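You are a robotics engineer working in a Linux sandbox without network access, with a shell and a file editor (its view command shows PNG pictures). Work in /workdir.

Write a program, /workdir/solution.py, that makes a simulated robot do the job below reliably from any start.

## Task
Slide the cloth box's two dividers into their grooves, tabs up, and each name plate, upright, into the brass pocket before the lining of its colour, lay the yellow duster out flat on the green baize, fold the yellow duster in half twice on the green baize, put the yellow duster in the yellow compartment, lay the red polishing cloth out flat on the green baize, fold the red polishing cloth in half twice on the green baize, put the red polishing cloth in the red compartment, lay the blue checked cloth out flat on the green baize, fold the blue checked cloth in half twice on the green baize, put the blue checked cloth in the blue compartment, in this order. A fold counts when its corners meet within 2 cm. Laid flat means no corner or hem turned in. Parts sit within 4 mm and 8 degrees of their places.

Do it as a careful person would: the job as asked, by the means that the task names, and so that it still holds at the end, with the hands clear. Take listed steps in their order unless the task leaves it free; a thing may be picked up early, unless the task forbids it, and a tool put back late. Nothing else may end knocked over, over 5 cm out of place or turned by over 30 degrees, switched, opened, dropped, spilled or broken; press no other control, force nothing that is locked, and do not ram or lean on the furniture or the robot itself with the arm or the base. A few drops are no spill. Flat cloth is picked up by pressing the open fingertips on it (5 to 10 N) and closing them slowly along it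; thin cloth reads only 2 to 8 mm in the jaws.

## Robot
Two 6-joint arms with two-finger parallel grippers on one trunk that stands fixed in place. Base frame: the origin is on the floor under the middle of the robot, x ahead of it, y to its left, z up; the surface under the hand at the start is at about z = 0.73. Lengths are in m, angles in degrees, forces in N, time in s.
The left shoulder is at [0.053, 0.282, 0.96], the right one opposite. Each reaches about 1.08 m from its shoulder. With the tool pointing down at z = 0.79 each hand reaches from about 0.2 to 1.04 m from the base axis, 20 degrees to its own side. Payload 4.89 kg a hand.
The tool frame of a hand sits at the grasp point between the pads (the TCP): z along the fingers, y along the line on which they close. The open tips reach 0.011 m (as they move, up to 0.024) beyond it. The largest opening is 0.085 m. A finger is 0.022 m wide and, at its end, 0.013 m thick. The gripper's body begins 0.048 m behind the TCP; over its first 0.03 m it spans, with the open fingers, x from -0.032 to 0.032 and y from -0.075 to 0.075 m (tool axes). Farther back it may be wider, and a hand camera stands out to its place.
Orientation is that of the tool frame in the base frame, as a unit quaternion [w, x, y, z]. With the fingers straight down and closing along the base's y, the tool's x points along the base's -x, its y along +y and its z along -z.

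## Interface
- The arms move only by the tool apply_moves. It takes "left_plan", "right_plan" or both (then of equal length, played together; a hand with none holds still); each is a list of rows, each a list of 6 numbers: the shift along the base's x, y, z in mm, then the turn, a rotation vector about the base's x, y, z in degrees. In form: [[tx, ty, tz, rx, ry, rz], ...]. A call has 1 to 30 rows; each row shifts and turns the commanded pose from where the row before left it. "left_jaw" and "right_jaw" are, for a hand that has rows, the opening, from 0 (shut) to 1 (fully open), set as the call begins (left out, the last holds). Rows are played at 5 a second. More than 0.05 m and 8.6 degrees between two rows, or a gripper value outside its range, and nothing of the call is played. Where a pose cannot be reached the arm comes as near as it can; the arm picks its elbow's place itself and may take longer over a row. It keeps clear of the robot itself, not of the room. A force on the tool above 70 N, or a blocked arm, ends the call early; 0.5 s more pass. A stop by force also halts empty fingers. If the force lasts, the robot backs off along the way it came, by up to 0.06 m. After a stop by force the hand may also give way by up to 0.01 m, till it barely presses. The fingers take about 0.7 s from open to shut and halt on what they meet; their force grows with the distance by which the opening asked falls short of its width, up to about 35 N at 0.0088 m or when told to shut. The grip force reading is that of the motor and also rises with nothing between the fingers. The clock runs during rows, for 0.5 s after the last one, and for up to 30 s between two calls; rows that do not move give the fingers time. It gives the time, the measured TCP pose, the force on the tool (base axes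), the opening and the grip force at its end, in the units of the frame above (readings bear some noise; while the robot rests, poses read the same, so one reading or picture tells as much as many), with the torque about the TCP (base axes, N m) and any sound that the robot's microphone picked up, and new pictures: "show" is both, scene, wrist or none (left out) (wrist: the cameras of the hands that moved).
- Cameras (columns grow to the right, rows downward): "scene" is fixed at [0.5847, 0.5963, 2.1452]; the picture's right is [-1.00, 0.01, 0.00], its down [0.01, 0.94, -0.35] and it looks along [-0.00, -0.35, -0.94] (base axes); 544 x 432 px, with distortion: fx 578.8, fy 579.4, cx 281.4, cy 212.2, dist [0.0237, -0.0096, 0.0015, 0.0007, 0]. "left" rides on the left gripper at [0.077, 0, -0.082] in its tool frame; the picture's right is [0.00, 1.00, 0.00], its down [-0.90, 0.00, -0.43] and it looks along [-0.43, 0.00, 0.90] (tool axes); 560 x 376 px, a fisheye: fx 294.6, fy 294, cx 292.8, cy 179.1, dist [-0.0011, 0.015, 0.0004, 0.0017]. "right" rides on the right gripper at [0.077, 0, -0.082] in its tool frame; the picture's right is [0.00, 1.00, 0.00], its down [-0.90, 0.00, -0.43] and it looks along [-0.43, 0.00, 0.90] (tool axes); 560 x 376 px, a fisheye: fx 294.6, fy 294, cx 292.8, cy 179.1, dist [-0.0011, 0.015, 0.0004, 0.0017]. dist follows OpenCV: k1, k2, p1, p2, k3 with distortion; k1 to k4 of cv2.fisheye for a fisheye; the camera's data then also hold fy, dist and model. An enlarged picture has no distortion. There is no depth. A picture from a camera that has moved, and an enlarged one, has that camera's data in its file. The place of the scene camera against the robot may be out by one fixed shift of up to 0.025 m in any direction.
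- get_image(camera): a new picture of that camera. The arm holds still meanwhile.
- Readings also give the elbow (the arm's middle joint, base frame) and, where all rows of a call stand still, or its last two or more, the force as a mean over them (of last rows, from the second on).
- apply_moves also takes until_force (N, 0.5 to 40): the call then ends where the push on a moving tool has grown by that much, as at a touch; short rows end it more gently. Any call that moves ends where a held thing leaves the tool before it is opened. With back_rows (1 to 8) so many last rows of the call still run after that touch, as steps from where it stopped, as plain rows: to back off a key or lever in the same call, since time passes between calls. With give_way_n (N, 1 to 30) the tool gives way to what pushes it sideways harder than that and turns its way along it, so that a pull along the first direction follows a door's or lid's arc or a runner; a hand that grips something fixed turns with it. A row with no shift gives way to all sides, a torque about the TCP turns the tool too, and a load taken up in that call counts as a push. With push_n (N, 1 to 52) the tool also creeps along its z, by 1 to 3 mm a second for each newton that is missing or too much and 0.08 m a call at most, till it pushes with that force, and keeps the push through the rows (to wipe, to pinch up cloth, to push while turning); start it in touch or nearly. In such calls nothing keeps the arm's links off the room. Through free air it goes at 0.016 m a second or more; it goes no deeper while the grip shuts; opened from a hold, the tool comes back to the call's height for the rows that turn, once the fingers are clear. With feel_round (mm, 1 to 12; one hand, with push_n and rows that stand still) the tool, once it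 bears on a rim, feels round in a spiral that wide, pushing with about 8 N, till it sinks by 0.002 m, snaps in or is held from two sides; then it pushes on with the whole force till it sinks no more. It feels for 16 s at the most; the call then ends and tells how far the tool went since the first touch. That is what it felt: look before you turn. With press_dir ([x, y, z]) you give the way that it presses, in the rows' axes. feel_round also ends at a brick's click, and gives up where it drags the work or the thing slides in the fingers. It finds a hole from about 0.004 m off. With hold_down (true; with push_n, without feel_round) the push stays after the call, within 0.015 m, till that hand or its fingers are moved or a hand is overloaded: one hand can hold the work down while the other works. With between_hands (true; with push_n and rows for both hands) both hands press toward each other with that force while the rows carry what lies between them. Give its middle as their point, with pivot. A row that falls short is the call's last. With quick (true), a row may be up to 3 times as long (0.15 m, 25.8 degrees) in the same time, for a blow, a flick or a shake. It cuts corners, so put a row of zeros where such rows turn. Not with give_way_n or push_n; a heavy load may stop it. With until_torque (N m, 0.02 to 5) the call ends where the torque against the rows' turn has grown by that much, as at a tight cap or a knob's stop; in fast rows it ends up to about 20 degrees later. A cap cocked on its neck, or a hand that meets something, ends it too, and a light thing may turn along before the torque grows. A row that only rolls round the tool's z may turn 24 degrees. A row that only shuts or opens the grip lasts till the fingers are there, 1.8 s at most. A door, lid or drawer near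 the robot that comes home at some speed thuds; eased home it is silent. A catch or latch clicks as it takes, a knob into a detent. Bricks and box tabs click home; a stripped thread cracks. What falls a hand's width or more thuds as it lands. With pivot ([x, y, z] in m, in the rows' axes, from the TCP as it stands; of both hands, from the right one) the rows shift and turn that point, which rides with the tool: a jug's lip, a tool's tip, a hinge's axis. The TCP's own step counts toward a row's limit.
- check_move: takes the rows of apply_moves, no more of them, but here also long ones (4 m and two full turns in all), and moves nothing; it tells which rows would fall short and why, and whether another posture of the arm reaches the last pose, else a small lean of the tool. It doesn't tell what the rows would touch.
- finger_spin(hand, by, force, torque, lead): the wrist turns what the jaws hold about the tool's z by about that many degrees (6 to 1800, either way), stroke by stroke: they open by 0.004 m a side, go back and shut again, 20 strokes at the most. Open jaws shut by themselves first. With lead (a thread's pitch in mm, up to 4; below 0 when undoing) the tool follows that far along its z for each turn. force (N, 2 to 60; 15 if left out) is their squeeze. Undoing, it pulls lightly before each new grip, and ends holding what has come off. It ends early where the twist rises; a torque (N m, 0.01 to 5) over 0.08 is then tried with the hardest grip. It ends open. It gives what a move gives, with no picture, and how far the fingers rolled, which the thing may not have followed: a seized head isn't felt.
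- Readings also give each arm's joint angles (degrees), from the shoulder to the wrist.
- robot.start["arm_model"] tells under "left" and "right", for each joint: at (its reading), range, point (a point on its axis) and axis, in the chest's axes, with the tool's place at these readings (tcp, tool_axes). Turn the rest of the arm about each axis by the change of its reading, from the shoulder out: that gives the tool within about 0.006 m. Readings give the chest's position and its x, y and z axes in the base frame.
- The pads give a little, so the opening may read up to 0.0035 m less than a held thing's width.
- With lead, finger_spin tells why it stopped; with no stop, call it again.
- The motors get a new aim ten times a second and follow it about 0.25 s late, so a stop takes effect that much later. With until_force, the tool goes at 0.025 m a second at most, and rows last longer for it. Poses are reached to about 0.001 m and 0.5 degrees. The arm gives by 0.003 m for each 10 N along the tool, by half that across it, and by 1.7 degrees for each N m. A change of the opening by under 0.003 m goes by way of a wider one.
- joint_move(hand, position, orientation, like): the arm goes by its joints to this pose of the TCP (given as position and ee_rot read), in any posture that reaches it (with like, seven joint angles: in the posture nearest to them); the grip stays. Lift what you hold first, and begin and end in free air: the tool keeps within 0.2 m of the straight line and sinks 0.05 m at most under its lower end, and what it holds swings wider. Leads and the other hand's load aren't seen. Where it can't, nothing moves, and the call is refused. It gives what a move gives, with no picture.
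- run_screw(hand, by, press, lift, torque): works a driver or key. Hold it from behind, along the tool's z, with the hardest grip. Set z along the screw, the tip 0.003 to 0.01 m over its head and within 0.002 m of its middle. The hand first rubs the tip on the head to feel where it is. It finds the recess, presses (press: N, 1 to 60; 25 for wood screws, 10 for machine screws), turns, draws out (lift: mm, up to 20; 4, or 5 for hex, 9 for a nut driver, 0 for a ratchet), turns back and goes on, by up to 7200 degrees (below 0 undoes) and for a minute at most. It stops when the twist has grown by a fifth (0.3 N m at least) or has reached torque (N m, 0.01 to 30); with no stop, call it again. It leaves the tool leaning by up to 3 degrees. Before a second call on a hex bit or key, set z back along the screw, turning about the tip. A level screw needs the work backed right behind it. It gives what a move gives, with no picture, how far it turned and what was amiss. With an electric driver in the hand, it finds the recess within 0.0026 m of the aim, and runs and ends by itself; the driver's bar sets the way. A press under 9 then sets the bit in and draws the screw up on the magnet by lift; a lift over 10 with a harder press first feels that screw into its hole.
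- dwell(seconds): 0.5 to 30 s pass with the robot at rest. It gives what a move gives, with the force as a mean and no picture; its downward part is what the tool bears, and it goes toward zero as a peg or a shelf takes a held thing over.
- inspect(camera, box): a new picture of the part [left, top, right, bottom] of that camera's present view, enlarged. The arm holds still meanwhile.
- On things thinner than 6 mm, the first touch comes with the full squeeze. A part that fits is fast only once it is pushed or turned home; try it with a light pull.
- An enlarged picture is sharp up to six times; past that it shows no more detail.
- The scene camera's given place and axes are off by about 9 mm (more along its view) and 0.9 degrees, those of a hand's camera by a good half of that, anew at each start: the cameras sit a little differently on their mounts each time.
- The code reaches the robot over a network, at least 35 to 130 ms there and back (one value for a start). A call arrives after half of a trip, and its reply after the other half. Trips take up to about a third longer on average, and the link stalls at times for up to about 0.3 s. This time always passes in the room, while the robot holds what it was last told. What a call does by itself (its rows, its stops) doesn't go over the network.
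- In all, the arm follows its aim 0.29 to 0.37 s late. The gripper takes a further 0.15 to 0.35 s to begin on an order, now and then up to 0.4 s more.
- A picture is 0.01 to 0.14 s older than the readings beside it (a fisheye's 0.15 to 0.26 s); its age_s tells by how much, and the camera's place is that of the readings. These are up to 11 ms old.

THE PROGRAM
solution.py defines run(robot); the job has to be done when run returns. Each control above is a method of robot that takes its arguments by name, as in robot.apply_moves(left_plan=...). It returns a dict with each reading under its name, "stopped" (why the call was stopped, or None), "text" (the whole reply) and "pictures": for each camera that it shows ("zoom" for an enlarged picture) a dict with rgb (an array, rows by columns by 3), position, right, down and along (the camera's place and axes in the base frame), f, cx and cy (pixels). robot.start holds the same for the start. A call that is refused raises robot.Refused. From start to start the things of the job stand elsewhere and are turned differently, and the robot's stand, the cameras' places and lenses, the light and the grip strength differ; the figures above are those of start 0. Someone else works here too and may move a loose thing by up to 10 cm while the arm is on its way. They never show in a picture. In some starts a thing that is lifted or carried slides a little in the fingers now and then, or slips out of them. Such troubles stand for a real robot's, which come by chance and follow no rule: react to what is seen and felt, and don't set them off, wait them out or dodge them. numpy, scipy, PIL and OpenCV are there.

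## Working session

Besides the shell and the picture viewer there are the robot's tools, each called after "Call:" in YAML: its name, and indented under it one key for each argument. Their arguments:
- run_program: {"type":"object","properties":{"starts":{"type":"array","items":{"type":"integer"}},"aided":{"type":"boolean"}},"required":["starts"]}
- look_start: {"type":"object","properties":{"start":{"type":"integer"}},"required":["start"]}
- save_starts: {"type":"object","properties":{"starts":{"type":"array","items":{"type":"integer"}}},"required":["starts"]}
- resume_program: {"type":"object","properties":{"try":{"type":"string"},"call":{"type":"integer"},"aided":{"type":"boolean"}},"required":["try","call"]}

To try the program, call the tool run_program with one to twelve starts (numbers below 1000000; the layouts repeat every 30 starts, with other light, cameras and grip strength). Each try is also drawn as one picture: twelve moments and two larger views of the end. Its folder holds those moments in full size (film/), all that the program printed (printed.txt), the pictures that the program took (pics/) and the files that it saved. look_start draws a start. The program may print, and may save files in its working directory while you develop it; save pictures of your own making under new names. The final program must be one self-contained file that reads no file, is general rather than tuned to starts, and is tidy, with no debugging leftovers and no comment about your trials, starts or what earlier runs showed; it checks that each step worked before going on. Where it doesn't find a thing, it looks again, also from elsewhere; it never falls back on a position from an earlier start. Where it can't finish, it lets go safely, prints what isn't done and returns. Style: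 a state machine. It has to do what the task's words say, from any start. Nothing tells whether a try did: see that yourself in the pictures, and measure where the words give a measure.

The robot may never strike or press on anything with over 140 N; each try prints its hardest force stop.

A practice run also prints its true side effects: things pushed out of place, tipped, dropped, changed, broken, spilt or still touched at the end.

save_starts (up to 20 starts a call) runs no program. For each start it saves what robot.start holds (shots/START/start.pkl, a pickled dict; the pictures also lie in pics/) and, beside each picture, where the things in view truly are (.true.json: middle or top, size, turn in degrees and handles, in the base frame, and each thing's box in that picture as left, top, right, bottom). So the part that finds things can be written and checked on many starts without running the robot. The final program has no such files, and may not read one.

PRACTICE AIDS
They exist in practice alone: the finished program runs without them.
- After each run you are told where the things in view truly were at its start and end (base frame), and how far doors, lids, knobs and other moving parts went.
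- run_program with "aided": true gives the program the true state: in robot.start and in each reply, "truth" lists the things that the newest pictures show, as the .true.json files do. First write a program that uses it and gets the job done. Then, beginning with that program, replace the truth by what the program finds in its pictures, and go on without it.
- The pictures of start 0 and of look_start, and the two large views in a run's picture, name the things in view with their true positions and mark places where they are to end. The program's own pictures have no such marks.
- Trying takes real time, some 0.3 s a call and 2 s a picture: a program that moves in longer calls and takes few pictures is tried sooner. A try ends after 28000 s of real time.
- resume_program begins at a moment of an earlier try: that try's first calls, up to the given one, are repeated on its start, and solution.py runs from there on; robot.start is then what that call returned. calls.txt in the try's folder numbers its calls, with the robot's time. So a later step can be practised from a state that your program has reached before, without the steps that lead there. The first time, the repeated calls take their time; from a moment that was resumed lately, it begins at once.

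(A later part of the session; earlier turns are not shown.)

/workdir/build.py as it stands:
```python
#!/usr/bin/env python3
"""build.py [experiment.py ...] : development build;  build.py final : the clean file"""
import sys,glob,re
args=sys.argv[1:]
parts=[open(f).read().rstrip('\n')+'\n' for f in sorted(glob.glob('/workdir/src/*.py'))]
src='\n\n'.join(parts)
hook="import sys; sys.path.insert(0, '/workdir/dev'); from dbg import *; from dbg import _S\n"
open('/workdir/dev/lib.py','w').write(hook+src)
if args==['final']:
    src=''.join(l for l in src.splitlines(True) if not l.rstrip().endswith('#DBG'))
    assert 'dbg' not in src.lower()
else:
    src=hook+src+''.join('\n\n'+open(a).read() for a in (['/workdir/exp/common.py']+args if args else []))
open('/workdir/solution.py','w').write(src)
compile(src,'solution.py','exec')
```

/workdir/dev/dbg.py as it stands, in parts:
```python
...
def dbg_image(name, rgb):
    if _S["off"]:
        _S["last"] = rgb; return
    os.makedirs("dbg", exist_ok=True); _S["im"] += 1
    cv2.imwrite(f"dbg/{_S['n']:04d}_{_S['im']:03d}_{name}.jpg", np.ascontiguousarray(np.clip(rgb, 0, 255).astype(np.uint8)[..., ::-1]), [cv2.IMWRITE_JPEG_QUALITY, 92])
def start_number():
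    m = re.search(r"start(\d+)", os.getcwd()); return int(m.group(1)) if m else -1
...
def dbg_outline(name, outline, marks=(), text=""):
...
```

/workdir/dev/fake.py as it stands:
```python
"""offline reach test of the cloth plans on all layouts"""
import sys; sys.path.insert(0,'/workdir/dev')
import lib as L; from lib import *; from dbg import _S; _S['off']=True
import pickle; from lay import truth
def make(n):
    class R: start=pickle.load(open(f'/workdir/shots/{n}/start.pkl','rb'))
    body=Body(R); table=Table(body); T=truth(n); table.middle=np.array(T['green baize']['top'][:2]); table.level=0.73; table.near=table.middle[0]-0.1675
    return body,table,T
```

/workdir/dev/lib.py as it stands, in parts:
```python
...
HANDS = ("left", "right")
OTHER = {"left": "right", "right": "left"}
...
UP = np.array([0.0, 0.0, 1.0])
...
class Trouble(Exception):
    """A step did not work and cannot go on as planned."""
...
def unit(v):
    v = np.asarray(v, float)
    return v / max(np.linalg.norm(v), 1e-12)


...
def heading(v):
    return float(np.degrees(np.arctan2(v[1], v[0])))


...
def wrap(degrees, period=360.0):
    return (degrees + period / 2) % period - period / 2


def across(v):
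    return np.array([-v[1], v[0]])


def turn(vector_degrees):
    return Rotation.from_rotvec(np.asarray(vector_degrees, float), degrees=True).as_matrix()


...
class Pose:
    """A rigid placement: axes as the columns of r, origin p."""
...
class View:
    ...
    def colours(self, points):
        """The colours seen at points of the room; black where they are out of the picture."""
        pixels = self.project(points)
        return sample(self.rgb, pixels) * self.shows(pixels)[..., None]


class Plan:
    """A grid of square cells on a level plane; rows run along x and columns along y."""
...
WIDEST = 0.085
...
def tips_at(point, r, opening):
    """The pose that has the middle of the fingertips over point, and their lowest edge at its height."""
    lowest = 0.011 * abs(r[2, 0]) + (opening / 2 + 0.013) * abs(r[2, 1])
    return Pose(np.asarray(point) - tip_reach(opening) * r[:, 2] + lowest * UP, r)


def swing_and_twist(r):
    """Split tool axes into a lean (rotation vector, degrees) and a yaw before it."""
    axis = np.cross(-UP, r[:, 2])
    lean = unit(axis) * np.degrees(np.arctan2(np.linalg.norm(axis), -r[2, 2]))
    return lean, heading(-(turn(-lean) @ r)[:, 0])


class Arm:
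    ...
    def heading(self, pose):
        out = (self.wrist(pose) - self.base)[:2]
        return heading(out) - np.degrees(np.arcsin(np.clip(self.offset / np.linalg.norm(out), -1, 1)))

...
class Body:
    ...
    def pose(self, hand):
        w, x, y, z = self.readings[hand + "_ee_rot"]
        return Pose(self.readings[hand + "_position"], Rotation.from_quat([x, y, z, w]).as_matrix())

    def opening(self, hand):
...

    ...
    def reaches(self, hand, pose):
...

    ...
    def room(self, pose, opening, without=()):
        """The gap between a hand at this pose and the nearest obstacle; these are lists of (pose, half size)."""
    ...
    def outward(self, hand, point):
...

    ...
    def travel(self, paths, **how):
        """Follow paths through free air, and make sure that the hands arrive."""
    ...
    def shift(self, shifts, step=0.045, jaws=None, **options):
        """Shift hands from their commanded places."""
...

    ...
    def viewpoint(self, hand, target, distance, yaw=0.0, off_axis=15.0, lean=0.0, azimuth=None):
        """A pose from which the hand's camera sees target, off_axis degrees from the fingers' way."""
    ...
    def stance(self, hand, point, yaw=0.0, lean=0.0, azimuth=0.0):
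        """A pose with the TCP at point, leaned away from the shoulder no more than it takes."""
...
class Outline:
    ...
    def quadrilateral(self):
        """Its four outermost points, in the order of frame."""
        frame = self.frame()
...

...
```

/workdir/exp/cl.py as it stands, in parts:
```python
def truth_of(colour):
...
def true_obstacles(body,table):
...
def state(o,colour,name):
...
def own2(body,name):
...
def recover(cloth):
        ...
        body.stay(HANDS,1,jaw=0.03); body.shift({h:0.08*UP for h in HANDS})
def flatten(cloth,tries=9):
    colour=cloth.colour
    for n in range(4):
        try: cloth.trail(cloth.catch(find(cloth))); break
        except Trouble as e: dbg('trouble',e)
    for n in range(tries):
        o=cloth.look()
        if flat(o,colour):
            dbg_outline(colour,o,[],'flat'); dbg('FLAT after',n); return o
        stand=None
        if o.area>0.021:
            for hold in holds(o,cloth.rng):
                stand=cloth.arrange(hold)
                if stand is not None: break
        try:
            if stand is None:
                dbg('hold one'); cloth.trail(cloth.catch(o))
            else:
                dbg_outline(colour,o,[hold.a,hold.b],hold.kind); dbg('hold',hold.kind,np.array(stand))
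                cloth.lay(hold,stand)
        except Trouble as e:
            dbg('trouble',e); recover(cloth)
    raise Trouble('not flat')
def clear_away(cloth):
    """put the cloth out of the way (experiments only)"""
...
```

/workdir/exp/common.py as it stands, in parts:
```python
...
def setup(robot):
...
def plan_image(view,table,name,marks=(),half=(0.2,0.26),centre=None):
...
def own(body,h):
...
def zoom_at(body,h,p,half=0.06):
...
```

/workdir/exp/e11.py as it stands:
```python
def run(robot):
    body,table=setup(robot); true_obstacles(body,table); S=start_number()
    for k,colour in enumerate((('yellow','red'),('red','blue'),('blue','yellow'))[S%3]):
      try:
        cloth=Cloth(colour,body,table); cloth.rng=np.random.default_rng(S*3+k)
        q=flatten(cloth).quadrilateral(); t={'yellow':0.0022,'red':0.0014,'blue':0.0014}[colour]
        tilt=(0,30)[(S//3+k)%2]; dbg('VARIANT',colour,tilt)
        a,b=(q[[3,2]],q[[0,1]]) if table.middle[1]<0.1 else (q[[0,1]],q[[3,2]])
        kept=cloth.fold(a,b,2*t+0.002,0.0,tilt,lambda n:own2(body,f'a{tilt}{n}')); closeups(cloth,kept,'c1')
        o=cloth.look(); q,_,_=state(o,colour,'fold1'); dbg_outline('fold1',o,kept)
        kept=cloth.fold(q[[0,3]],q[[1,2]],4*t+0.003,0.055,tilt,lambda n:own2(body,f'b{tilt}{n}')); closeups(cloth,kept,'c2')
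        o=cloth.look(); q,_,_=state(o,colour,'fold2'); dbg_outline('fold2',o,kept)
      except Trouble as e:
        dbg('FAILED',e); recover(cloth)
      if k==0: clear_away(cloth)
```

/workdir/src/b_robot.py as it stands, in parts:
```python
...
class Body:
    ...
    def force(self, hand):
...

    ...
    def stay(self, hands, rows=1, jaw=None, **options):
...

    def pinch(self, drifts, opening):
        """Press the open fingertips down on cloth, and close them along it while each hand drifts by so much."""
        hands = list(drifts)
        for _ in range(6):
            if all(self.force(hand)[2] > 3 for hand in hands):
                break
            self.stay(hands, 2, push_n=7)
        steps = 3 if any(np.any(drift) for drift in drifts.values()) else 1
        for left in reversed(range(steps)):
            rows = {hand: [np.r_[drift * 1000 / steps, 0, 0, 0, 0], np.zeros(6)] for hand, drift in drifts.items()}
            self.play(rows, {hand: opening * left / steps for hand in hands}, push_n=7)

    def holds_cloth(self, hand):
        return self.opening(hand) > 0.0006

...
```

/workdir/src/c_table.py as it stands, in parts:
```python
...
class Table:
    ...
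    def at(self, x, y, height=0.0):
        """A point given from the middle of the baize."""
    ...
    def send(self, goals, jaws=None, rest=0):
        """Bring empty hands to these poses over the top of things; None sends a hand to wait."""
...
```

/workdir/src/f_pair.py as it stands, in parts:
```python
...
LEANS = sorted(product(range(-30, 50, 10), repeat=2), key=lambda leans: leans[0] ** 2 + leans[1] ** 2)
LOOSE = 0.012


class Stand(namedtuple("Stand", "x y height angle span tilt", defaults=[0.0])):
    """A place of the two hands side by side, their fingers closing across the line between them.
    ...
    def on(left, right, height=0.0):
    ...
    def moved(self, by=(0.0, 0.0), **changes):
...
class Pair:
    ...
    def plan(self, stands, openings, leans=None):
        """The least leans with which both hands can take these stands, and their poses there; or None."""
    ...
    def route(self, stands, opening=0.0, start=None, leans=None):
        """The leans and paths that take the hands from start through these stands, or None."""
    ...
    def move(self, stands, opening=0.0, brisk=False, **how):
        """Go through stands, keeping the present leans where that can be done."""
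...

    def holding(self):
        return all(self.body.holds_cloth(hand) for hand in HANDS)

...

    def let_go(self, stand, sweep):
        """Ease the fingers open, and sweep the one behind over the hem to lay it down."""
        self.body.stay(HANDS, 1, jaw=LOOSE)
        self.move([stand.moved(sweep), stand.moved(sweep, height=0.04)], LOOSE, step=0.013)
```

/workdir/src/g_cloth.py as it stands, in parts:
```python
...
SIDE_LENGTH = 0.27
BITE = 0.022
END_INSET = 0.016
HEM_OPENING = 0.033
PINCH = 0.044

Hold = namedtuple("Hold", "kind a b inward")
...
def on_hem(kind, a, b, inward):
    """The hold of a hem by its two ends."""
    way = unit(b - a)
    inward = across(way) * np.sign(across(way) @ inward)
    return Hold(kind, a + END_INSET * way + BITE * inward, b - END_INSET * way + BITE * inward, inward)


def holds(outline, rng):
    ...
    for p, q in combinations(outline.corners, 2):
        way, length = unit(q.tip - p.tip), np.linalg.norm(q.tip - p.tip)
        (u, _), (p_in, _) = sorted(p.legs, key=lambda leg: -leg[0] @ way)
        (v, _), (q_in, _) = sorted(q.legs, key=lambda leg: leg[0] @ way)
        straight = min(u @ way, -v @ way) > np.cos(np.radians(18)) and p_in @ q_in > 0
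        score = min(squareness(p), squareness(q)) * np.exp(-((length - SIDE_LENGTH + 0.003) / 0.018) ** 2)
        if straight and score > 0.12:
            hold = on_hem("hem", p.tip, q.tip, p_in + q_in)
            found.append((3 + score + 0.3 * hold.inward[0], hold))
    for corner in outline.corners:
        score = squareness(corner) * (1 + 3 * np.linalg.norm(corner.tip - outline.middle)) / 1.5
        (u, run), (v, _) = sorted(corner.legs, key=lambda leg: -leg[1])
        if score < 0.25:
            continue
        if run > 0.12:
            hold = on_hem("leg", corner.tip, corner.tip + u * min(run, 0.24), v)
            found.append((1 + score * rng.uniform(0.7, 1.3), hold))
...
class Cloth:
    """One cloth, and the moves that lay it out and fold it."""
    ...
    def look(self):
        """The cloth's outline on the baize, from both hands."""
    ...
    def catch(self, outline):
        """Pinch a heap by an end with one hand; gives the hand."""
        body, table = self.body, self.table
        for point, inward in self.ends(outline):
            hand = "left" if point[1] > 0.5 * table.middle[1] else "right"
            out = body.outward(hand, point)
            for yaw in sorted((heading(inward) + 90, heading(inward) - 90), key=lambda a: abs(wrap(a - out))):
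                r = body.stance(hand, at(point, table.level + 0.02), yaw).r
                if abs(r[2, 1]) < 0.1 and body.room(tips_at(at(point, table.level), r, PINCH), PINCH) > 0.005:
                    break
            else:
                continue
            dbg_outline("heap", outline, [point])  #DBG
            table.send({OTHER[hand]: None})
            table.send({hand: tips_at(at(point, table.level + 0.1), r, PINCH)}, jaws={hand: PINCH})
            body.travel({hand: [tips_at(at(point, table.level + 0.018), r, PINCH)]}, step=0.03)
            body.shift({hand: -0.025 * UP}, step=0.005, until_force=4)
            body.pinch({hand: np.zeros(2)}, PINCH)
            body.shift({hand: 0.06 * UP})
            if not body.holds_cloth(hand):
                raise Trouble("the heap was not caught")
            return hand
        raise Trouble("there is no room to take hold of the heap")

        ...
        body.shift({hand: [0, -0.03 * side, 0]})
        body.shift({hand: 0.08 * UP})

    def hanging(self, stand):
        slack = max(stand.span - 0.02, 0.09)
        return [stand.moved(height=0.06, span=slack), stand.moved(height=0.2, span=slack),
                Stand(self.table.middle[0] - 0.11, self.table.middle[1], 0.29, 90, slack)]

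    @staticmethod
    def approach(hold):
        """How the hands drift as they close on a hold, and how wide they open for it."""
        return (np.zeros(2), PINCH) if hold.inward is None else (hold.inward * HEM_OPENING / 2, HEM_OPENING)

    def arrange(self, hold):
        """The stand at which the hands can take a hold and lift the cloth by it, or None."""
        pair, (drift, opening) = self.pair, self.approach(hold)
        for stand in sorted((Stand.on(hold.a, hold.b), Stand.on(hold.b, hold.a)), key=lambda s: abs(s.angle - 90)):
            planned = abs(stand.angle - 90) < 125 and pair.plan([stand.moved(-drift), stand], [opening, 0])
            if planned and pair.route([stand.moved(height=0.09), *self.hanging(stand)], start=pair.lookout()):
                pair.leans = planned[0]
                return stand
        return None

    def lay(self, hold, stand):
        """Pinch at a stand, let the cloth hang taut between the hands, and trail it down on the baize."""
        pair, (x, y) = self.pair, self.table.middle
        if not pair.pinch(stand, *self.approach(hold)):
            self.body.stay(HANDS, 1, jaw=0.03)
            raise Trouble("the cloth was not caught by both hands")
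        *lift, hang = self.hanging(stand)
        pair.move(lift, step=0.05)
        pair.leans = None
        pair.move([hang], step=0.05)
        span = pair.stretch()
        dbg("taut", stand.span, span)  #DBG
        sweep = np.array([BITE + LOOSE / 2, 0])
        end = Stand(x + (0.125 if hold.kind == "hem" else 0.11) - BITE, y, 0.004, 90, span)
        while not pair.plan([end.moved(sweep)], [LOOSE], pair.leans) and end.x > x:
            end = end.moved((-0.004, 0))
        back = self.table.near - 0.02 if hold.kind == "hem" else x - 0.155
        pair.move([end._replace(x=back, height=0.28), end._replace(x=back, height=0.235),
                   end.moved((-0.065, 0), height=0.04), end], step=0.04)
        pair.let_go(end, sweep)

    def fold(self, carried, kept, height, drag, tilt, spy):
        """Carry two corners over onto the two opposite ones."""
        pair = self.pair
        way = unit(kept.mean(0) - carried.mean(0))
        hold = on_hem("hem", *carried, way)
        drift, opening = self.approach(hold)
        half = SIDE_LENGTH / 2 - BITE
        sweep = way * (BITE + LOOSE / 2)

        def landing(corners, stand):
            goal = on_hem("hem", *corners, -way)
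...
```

View /workdir/v/a.png

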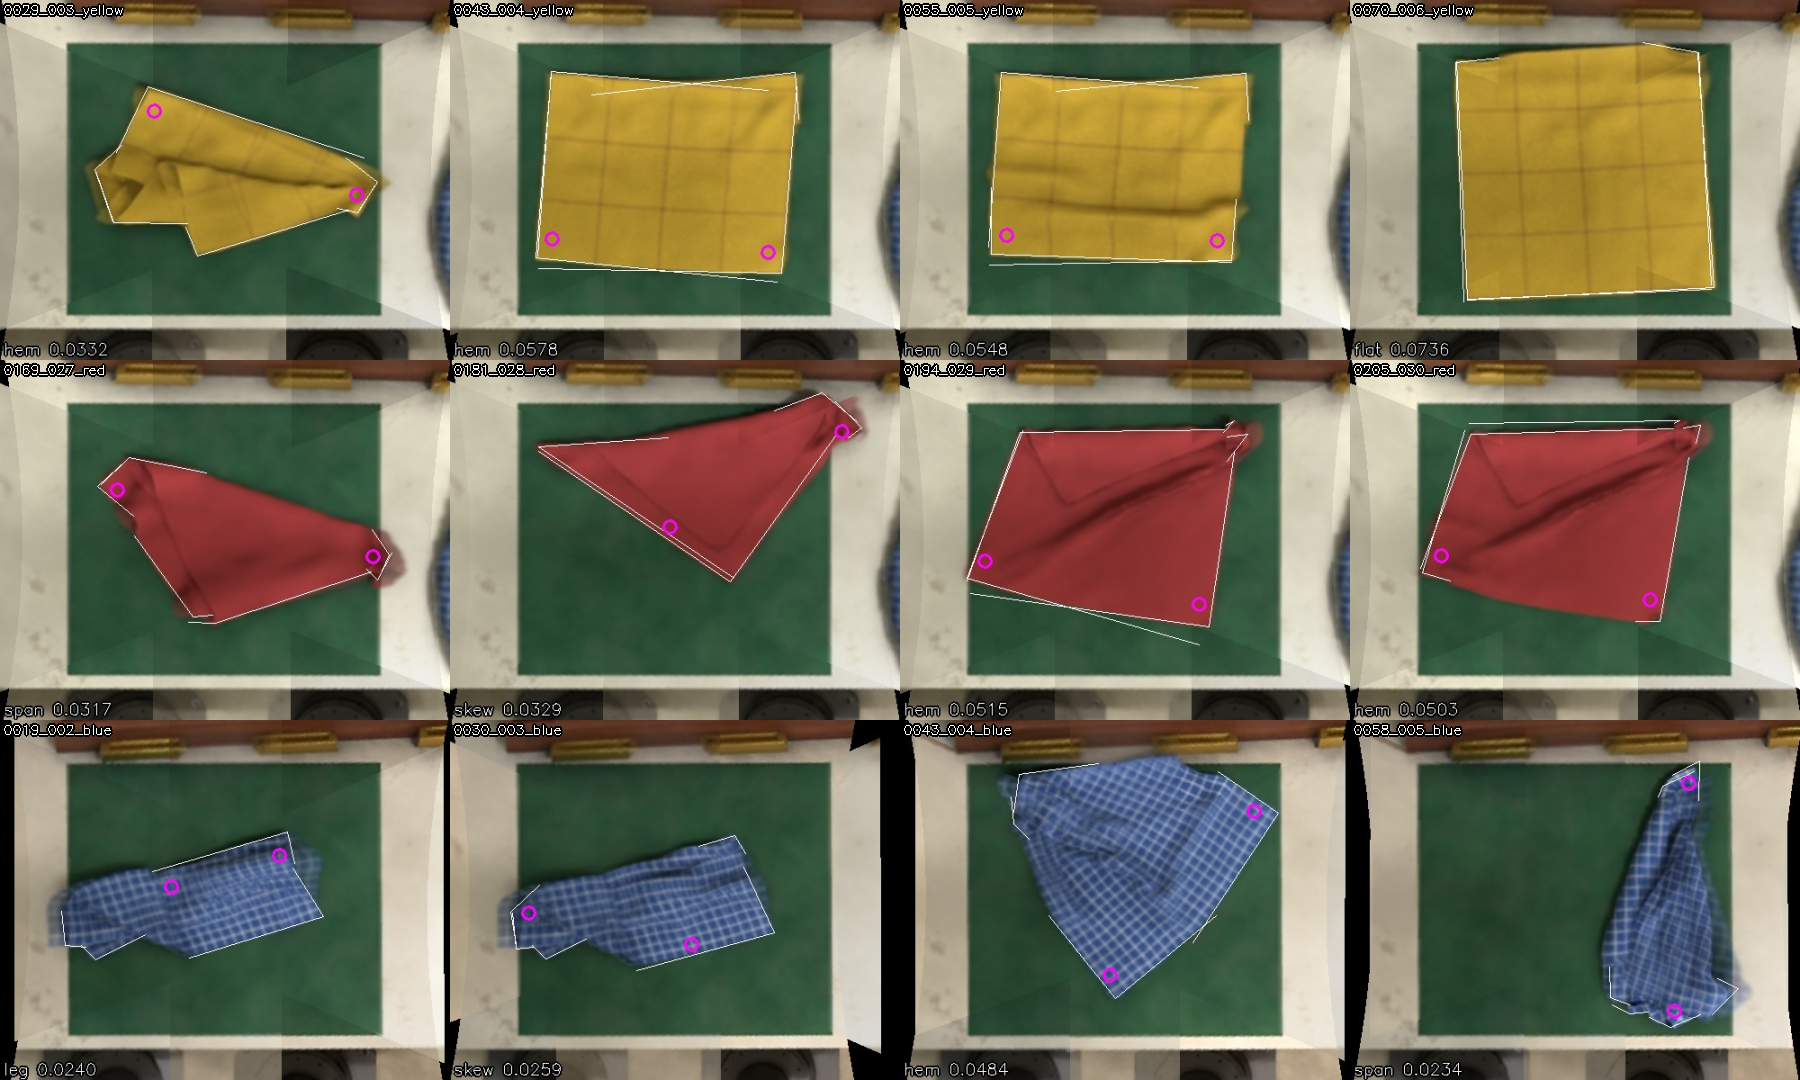

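```bash
cd /workdir; python3 - <<'E'
import re
s=open('src/g_cloth.py').read()
s=s.replace('''BITE = 0.022
END_INSET = 0.016
HEM_OPENING = 0.033
PINCH = 0.044
''','''HEM_INSET = 0.008
END_INSET = 0.016
''')
s=s.replace("BITE * inward","HEM_INSET * inward")
s=s.replace('''    @staticmethod
    def approach(hold):
        """How the hands drift as they close on a hold, and how wide they open for it."""
        return (np.zeros(2), PINCH) if hold.inward is None else (hold.inward * HEM_OPENING / 2, HEM_OPENING)

''','')
s=s.replace("pair, (drift, opening) = self.pair, self.approach(hold)","pair = self.pair")
s=s.replace("pair.plan([stand.moved(-drift), stand], [opening, 0])","pair.plan([stand, stand], [PINCH, 0])")
s=s.replace("pair.pinch(stand, *self.approach(hold))","pair.pinch(stand)")
s=s.replace("body.pinch({hand: np.zeros(2)}, PINCH)","body.pinch([hand])")
a=s.index("        sweep = np.array([BITE"); b=s.index("    def fold(")
s=s[:a]+'''        end = Stand(x + (0.112 if hold.kind == "hem" else 0.09), y, 0.01, 90, span)
        while not pair.plan([end, end.moved((0.03, 0), height=0.035)], [0.018] * 2, pair.leans) and end.x > x:
            end = end.moved((-0.004, 0))
        back = self.table.near - 0.02 if hold.kind == "hem" else x - 0.155
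        pair.move([end._replace(x=back, height=0.28), end._replace(x=back, height=0.235),
                   end.moved((-0.065, 0), height=0.04), end], step=0.04)
        pair.let_go(end, np.array([1.0, 0.0]))

    def fold(self, a, b, opening, tilt, height, spy):
        """Pinch both ends of a middle line, let the two halves hang from it, and trail them down together."""
        pair, (x, y) = self.pair, self.table.middle
        a, b = a + END_INSET * unit(b - a), b + END_INSET * unit(a - b)
        options = []
        for stand, sense in product((Stand.on(a, b), Stand.on(b, a)), (1, -1)):
            planned = abs(stand.angle - 90) < 125 and pair.plan([stand, stand], [opening, 0])
            way = np.array([sense, 0.0])
            end = Stand(x + 0.05 * sense, y, height, 90, stand.span, -tilt * sense)
            trail = [end.moved(-way * back, height=up, tilt=end.tilt * share)
                     for back, up, share in ((0.155, 0.135, 0), (0.11, 0.1, 0.3), (0.04, 0.035, 0.8), (0, height, 1))]
            laid = planned and pair.plan(trail + [end._replace(height=0)], [0, 0, 0, 0, 0.018])
            if laid and pair.route([stand.moved(height=0.135), trail[0]], start=stand.moved(height=0.09)):
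                cost = np.abs(planned[0]).sum() + np.abs(laid[0]).sum() / 2 + abs(stand.angle - 90) / 10 - sense
                options.append((cost, planned[0], laid[0], stand, trail, sense))
        if not options:
            raise Trouble("the fold is out of the hands' reach")
        _, pair.leans, leans, stand, trail, sense = min(options)
        dbg("fold stand", np.array(stand), pair.leans, leans, sense)  #DBG
        if not pair.pinch(stand, opening):
            self.body.stay(HANDS, 1, jaw=0.03)
            raise Trouble("the cloth was not caught by both hands")
        pair.move([stand.moved(height=0.04)], step=0.02, rest=1)
        spy("low")
        pair.move([stand.moved(height=0.135)], step=0.025)
        pair.leans = leans
        pair.move(trail[:1], step=0.03, rest=1)
        spy("top")
        pair.move(trail[1:], step=0.02)
        spy("land")
        pair.let_go(trail[-1], np.array([sense, 0.0]))
        return sense
'''
open('src/g_cloth.py','w').write(s)
s=open('src/f_pair.py').read()
s=s.replace("LOOSE = 0.012\n","LOOSE = 0.018\nPINCH = 0.044\n")
a=s.index("    def pinch("); b=s.index("    def holding")
s=s[:a]+'''    def pinch(self, stand, opening=PINCH):
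        """Pinch at a stand; tells whether both hands hold cloth."""
        self.move([stand.moved(height=0.09)], opening, brisk=True, jaws={hand: opening for hand in HANDS})
        self.move([stand.moved(height=0.02), stand.moved(height=0.0005)], opening, step=0.025)
        self.body.pinch(HANDS)
        return self.holding()

'''+s[b:]
a=s.index("    def let_go(")
s=s[:a]+'''    def let_go(self, stand, way):
        """Ease the fingers open, and draw them off so that what they held falls that way."""
        self.body.stay(HANDS, 1, jaw=LOOSE)
        self.move([stand.moved(way * 0.03, height=stand.height + 0.025)], LOOSE, step=0.013)
'''
open('src/f_pair.py','w').write(s)
s=open('src/b_robot.py').read()
a=s.index("    def pinch("); b=s.index("    def holds_cloth")
s=s[:a]+'''    def pinch(self, hands):
        """Press the open fingertips down on cloth, and close them along it."""
        for _ in range(6):
            if all(self.force(hand)[2] > 3 for hand in hands):
                break
            self.stay(hands, 2, push_n=7)
        self.stay(hands, 2, jaw=0, push_n=7)

'''+s[b:]
open('src/b_robot.py','w').write(s)
E
sed -n 1,73p exp/e9.py | head -80
```

```text
import json
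def truth_of(colour):
    for t in _S.get('truth') or []:
        if t['name'].startswith(colour) and ('cloth' in t['name'] or 'duster' in t['name']): return {k:v for k,v in t.items() if k not in ('name','box')}
def find(body,table,colour):
    h='right' if colour=='blue' else 'left'
    c=table.at(*{'yellow':(-0.04,0.36),'red':(0.23,0.36),'blue':(0,-0.28)}[colour])
    table.send({OTHER[h]:None,h:body.viewpoint(h,c,0.38,0,14)},rest=2,jaws={h:WIDEST})
    plan=Plan(c[:2]-0.17,c[:2]+0.17,table.level+0.004,0.001)
    ok=plan.points[...,1]>table.middle[1]+0.245 if colour=='red' else (plan.points[...,0]<table.middle[0]+0.16)&(plan.points[...,1]>table.middle[1]-0.37)
    o=Outline([body.look(h)],colour,plan,ok)
    return h,o
def state(o,colour,name):
    q=o.quadrilateral(); sd=np.array([np.linalg.norm(a-b) for a,b in sides(q)]); cs=[o.corner_near(p,0.02) for p in q]
    dbg(name,colour,'area',round(o.area,4),'sides',sd,'stray',round(o.straying(q),4),[c and (round(c.angle),round(c.blunt*1000)) for c in cs],truth_of(colour))
    return q,sd,cs
def flat(o,colour):
    q,sd,cs=state(o,colour,'state')
    return sd.min()>0.258 and o.straying(q)<0.013 and o.area>0.07
def closeups(cloth,pts,name):
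    body,table=cloth.body,cloth.table
    body.shift({h:0.05*UP for h in HANDS}); ims=[]
    for h in HANDS:
        v=body.look(h)
        p=min(pts,key=lambda p:np.linalg.norm(p-body.pose(h).p[:2])); c=v.project(at(p,table.level+0.004))
        z=body.look(h,[max(c[0]-75,0),max(c[1]-75,0),min(c[0]+75,559),min(c[1]+75,375)])
        plan=Plan(p-0.04,p+0.04,table.level+0.004,0.0004); im=np.ascontiguousarray(z.colours(plan.points))
        cv2.circle(im,tuple(int(x) for x in plan.pixel(p)),2,(255,0,255),-1); ims.append(im[::-1,::-1])
    dbg_image(name,np.vstack(ims))
def carry(cloth,o,edge,inward,goal):
    body,table=cloth.body,cloth.table
    h='left' if goal[1]>table.middle[1]+0.0 else 'right'
    p=edge.mean(0)+0.012*inward; w=0.045
    yaw=wrap(heading(inward)+90,180); r=body.stance(h,at(p,table.level+0.02),yaw).r
    table.send({OTHER[h]:None}); table.send({h:tips_at(at(p,table.level+0.1),r,w)},jaws={h:w})
    body.travel({h:[tips_at(at(p,table.level+z),r,w) for z in (0.025,0.006)]},step=0.03); body.pinch([h])
    T=lambda xy,z:tips_at(at(xy,table.level+z),body.stance(h,at(xy,table.level+z+0.025),yaw).r,0)
    body.travel({h:[T(p+inward*0.05,0.08),T(p+inward*0.09,0.2)]},step=0.04); dbg('carry grip',body.opening(h))
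    scene(body,table,0.25)
    way=-inward; g=goal[:2]
    body.travel({h:[T(g,0.2),T(g-way*0.02,0.135),T(g-way*0.075,0.13),T(g-way*0.07,0.11),T(g+way*0.01,0.035),T(g+way*0.04,0.022)]},step=0.03)
    body.stay([h],1,jaw=0.02); body.shift({h:at(way*0.015,0.02)},step=0.015); body.shift({h:0.08*UP})
    table.send({h:body.viewpoint(h,goal,0.27,0,12)},jaws={h:WIDEST},rest=2)
    v=body.look(h); dbg('carried',truth_of(cloth.colour)); plan_image(v,table,'box',(),(0.13,0.13),goal)
def run(robot):
    body,table=setup(robot)
    for k,colour in enumerate(('yellow','red','blue')):
      try:
        cloth=Cloth(colour,body,table); cloth.rng=np.random.default_rng(start_number()*3+k)
        for n in range(3):
            try: cloth.bring(*find(body,table,colour)); break
            except Trouble as e: dbg('trouble',e)
        for n in range(8):
            o=cloth.look()
            if flat(o,colour) or n==7:
                dbg_outline(colour,o,[],'end'); break
            for name,a,b in holds(o,cloth.rng):
                stand=cloth.pair.arrange(a,b,cloth.hanging)
                if stand is not None: break
            dbg_outline(colour,o,[a,b],name); dbg('hold',name,stand)
            try: cloth.lay(stand,name=='hem')
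            except Trouble as e:
                dbg('trouble',e); cloth.pair.move([[*table.middle,0.05,90,0.2]]); body.stay(HANDS,1,jaw=0.04)
        q=o.quadrilateral()
        kept=cloth.fold(q[[3,2]],q[[0,1]],0.012); closeups(cloth,kept,'c1')
        o=cloth.look(); q,_,_=state(o,colour,'fold1'); dbg_outline('fold1',o,kept)
        kept=cloth.fold(q[[0,3]],q[[1,2]],0.016); closeups(cloth,kept,'c2')
        o=cloth.look(); q,_,_=state(o,colour,'fold2'); dbg_outline('fold2',o,kept)
        goal=np.array([t['top'] for t in TRUTH(robot) if t['name']==colour+' compartment'][0])
        carry(cloth,o,q[[0,1]],unit(q[[3,2]].mean(0)-q[[0,1]].mean(0)),goal)
      except Trouble as e:
        dbg('FAILED',e); return
def TRUTH(robot): return robot.start['truth']
```

```bash
cd /workdir; python3 - <<'E'
s=open('src/g_cloth.py').read()
s=s.replace('''        pair.let_go(trail[-1], np.array([sense, 0.0]))
        return sense''','''        pair.let_go(trail[-1], np.array([sense, 0.0]))
        return sense, min(HANDS, key=lambda hand: np.linalg.norm(stand.point(hand) - a))''')
s=s.replace("            found.append((3 + score + 0.3 * hold.inward[0], hold))","            found.append((3 + score + 0.3 * hold.inward[0], hold))")
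open('src/g_cloth.py','w').write(s)
s=open('exp/cl.py').read()
s=s.replace("dbg('hold',hold.kind,np.array(stand))","dbg('hold',hold.kind,np.array(stand),'flip',None if hold.inward is None else bool(hold.inward@stand.front>0))")
s=s.replace("def flatten(cloth,tries=9)","def flatten(cloth,tries=8)")
open('exp/cl.py','w').write(s)
E
cat > exp/e12.py <<'E'
def carry(cloth,box,point,inward,twist,w):
    body,table=cloth.body,cloth.table
    comp=box*Pose([{'yellow':0,'red':-0.176,'blue':0.176}[cloth.colour],0,0]); way=comp.r[:2,1]; g=comp.p[:2]
    marks=[(-0.075,0.22),(-0.075,0.145),(-0.03,0.118),(0.025,0.055),(0.048,0.02)]
    best=None
    for h in HANDS:
        for off in (90,-90):
            try:
                r=body.stance(h,at(point,table.level+0.02),heading(turn(UP*twist)[:2,:2]@inward)+off).r
                yaw=heading(turn(UP*twist)[:2,:2]@-way)+off
                r2=body.stance(h,at(g+way*0.06,table.level+0.04),yaw).r
                path=[tips_at(at(g+way*a,table.level+z),r2,0) for a,z in marks]
                path=[p if body.reaches(h,p) else body.stance(h,p.p,yaw) for p in path]
            except Trouble: continue
            cost=3*np.linalg.norm(swing_and_twist(r)[0])+np.linalg.norm(swing_and_twist(r2)[0])+abs(body.arms[h].yaw(path[0])-body.arms[h].yaw(Pose(at(point,0.75),r)))/20+abs(wrap(yaw-body.outward(h,g)))/30
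            if best is None or cost<best[0]: best=(cost,h,r,path)
    _,h,r,path=best; dbg('carry',h,swing_and_twist(r),swing_and_twist(path[-1].r),body.room(path[-1],0.018))
    table.send({OTHER[h]:None}); table.send({h:tips_at(at(point,table.level+0.1),r,w)},jaws={h:w})
    body.travel({h:[tips_at(at(point,table.level+z),r,w) for z in (0.025,0.003)]},step=0.025); body.pinch([h])
    dbg_image('pk_shut',cv2.resize(own(body,h).rgb,(300,300),interpolation=cv2.INTER_AREA))
    body.travel({h:[tips_at(at(point+inward*a,table.level+z),r,0) for a,z in ((0.02,0.05),(0.07,0.13),(0.08,0.22))]},step=0.03); dbg('carry grip',body.opening(h))
    try: dbg_image('pk_hang',cv2.resize(zoom_at(body,OTHER[h],body.pose(h).p-0.09*UP,0.11).rgb,(420,300),interpolation=cv2.INTER_AREA))
    except Exception as e: dbg('nozoom',e)
    body.travel({h:path[:1]},step=0.035,rest=1); body.travel({h:path[1:]},step=0.02)
    body.stay([h],1,jaw=0.018); body.shift({h:at(way*0.008,0.02)},step=0.012); body.shift({h:0.08*UP})
    table.send({h:body.viewpoint(h,comp.p,0.22,0,12)},jaws={h:WIDEST},rest=2)
    v=body.look(h); dbg('carried',truth_of(cloth.colour)); plan_image(v,table,'box',(),(0.12,0.12),comp.p)
def close(cloth,name):
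    body,table=cloth.body,cloth.table; pair=cloth.pair
    pair.move([Stand(*table.middle,0.13,90,0.2)],WIDEST,jaws={h:WIDEST for h in HANDS},rest=2); ims=[]
    plan=Plan(table.middle-(0.11,0.16),table.middle+(0.11,0.16),table.level+0.004,0.0006)
    a,b=[body.look(h).colours(plan.points) for h in HANDS]; n=a.shape[1]//2
    dbg_image(name,np.hstack([b[:,:n],a[:,n:]])[::-1,::-1])
def run(robot):
    body,table=setup(robot); box,T=true_obstacles(body,table); S=start_number(); I=[0,1,2,3,4,5,6,7,8,9,19,26].index(S)
    for k,colour in enumerate((('yellow','red'),('red','blue'),('blue','yellow'))[I%3]):
      try:
        cloth=Cloth(colour,body,table); cloth.rng=np.random.default_rng(S*3+k+100)
        q=flatten(cloth).quadrilateral()
        tilt=(0,30)[(I//3+k)%2]; w=(0.03,0.044)[I//6]; V=(I+2*k+I//3)%3; dbg('VARIANT',colour,tilt,w,V)
        s1,_=cloth.fold(q[[0,1]].mean(0),q[[2,3]].mean(0),w,tilt,0.008 if tilt==0 else 0.003,lambda n:own2(body,f'a{tilt}{n}'))
        close(cloth,'k1'); o=cloth.look(); q,_,_=state(o,colour,'fold1'); dbg_outline('fold1',o,[],f'{S} t{tilt} w{w} s{s1}')
        far,near=q[[1,2]].mean(0),q[[0,3]].mean(0)
        s2,hs=cloth.fold(*((far,near) if s1>0 else (near,far)),w,tilt,0.011 if tilt==0 else 0.005,lambda n:own2(body,f'b{tilt}{n}'))
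        close(cloth,'k2'); o=cloth.look(); q,_,_=state(o,colour,'fold2'); dbg_outline('fold2',o,[],f'{S} t{tilt} w{w} s{s2} {hs}')
        sp=q[[1,2]] if s2>0 else q[[0,3]]; centre,end=(sp[0],sp[1]) if hs=='right' else (sp[1],sp[0])
        inward=across(unit(end-centre)); inward*=np.sign(inward@(o.middle-centre)); along=unit(end-centre)
        point=centre+along*(0.0675,0.045,0.02)[V]+inward*0.008
        carry(cloth,box,point,inward,0,0.044)
      except Trouble as e:
        dbg('FAILED',e); recover(cloth)
        if k==0: clear_away(cloth)
E
python3 build.py exp/cl.py exp/e12.py; cat > dev/t_fold.py <<'E'
from fake import *
exec(open('/workdir/exp/cl.py').read())
class Stop(Exception): pass
for n in range(30):
    body,table,T=make(n)
    import builtins; start_number=lambda:n
    true_obstacles(body,table); c=Cloth('red',body,table); out=[]
    L.dbg=lambda *a: out.append(str(a[2:]))
    def stop(*a): raise Stop
    c.pair.pinch=stop; m=table.middle
    for tilt in (0,30):
      for a,b in ((m+(0,0.135),m-(0,0.135)),(m+(0.0675,0),m-(0.0675,0))):
        try: c.fold(a,b,0.044,tilt,0.005,None)
        except Stop: pass
        except Trouble as e: out.append('NO')
    print(n,m,*out)
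E
cd dev; time python3 t_fold.py
```

```text
0 [0.618 0.04 ] ((0, 0), (0, 0), 1) ((10, 10), (10, 10), 1) ((0, 0), (0, 0), 1) ((10, 10), (10, 10), 1)
1 [ 0.618 -0.11 ] ((0, 0), (0, 0), 1) ((10, 10), (10, 10), 1) ((0, 0), (0, 0), 1) ((10, 10), (10, 10), 1)
2 [ 0.568 -0.06 ] ((0, 0), (0, 0), 1) ((10, 10), (10, 10), 1) ((0, 0), (0, 0), 1) ((10, 10), (10, 10), 1)
3 [0.467 0.34 ] ((0, 0), (0, 0), 1) ((10, 10), (10, 10), 1) ((0, 0), (0, 0), 1) ((10, 10), (10, 10), 1)
4 [0.517 0.09 ] ((0, 0), (0, 0), 1) ((10, 10), (10, 10), 1) ((0, 0), (0, 0), 1) ((10, 10), (10, 10), 1)
5 [0.518 0.09 ] ((0, 0), (0, 0), 1) ((10, 10), (10, 10), 1) ((0, 0), (0, 0), 1) ((10, 10), (10, 10), 1)
6 [ 0.518 -0.06 ] ((0, 0), (0, 0), 1) ((10, 10), (10, 10), 1) ((0, 0), (0, 0), 1) ((10, 10), (10, 10), 1)
7 [0.667 0.04 ] ((0, 0), (0, 0), 1) ((10, 10), (10, 10), 1) ((0, 0), (0, 0), -1) ((10, 10), (10, 10), -1)
8 [0.518 0.09 ] ((0, 0), (0, 0), 1) ((10, 10), (10, 10), 1) ((0, 0), (0, 0), 1) ((10, 10), (10, 10), 1)
9 [0.567 0.04 ] ((0, 0), (0, 0), 1) ((10, 10), (10, 10), 1) ((0, 0), (0, 0), 1) ((10, 10), (10, 10), 1)
10 [0.518 0.09 ] ((0, 0), (0, 0), 1) ((10, 10), (10, 10), 1) ((0, 0), (0, 0), 1) ((10, 10), (10, 10), 1)
11 [ 0.467 -0.06 ] ((0, 0), (0, 0), 1) ((10, 10), (10, 10), 1) ((0, 0), (0, 0), 1) ((10, 10), (10, 10), 1)
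12 [ 0.518 -0.06 ] ((0, 0), (0, 0), 1) ((10, 10), (10, 10), 1) ((0, 0), (0, 0), 1) ((10, 10), (10, 10), 1)
13 [ 0.618 -0.01 ] ((0, 0), (0, 0), 1) ((20, 0), (10, 10), 1) ((0, 0), (0, 0), 1) ((20, 0), (10, 10), 1)
14 [ 0.568 -0.16 ] ((0, 0), (0, 0), 1) ((10, 10), (10, 10), 1) ((0, 0), (0, 0), 1) ((10, 10), (10, 10), 1)
15 [ 0.518 -0.01 ] ((0, 0), (0, 0), 1) ((10, 10), (10, 10), 1) ((0, 0), (0, 0), 1) ((10, 10), (10, 10), 1)
16 [ 0.618 -0.01 ] ((0, 0), (0, 0), 1) ((20, 0), (10, 10), 1) ((0, 0), (0, 0), -1) ((20, 0), (10, 10), -1)
17 [ 0.618 -0.11 ] ((0, 0), (0, 0), 1) ((10, 10), (10, 10), 1) ((0, 0), (0, 0), 1) ((10, 10), (10, 10), 1)
18 [ 0.617 -0.01 ] ((0, 0), (0, 0), 1) ((20, 0), (10, 10), 1) ((0, 0), (0, 0), 1) ((20, 0), (10, 10), 1)
19 [ 0.668 -0.06 ] ((0, 0), (0, 0), 1) ((10, 10), (10, 10), 1) ((0, 0), (0, 0), 1) ((10, 10), (10, 10), 1)
20 [ 0.618 -0.01 ] ((0, 0), (0, 0), 1) ((20, 0), (10, 10), 1) ((0, 0), (0, 0), 1) ((20, 0), (10, 10), 1)
21 [0.618 0.04 ] ((0, 0), (0, 0), 1) ((10, 10), (10, 10), 1) ((0, 0), (0, 0), 1) ((10, 10), (10, 10), 1)
22 [ 0.518 -0.06 ] ((0, 0), (0, 0), 1) ((10, 10), (10, 10), 1) ((0, 0), (0, 0), 1) ((10, 10), (10, 10), 1)
23 [ 0.518 -0.06 ] ((0, 0), (0, 0), 1) ((10, 10), (10, 10), 1) ((0, 0), (0, 0), 1) ((10, 10), (10, 10), 1)
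24 [ 0.568 -0.01 ] ((0, 0), (0, 0), 1) ((0, 20), (10, 10), 1) ((0, 0), (0, 0), 1) ((0, 20), (10, 10), 1)
25 [0.517 0.04 ] ((0, 0), (0, 0), 1) ((10, 10), (10, 10), 1) ((0, 0), (0, 0), 1) ((10, 10), (10, 10), -1)
26 [ 0.568 -0.26 ] ((0, 0), (0, 0), 1) ((10, 10), (10, 10), 1) ((0, 0), (0, 0), 1) ((10, 10), (10, 10), 1)
27 [ 0.618 -0.01 ] ((0, 0), (0, 0), 1) ((20, 0), (10, 10), 1) ((0, 0), (0, 0), 1) ((20, 0), (10, 10), 1)
28 [ 0.517 -0.01 ] ((0, 0), (0, 0), 1) ((10, 10), (10, 10), 1) ((0, 0), (0, 0), -1) ((10, 10), (10, 10), -1)
29 [ 0.517 -0.01 ] ((0, 0), (0, 0), 1) ((10, 10), (10, 10), 1) ((0, 0), (0, 0), 1) ((10, 10), (10, 10), 1)
real	0m58.727s
user	0m57.365s
sys	0m0.415s
```

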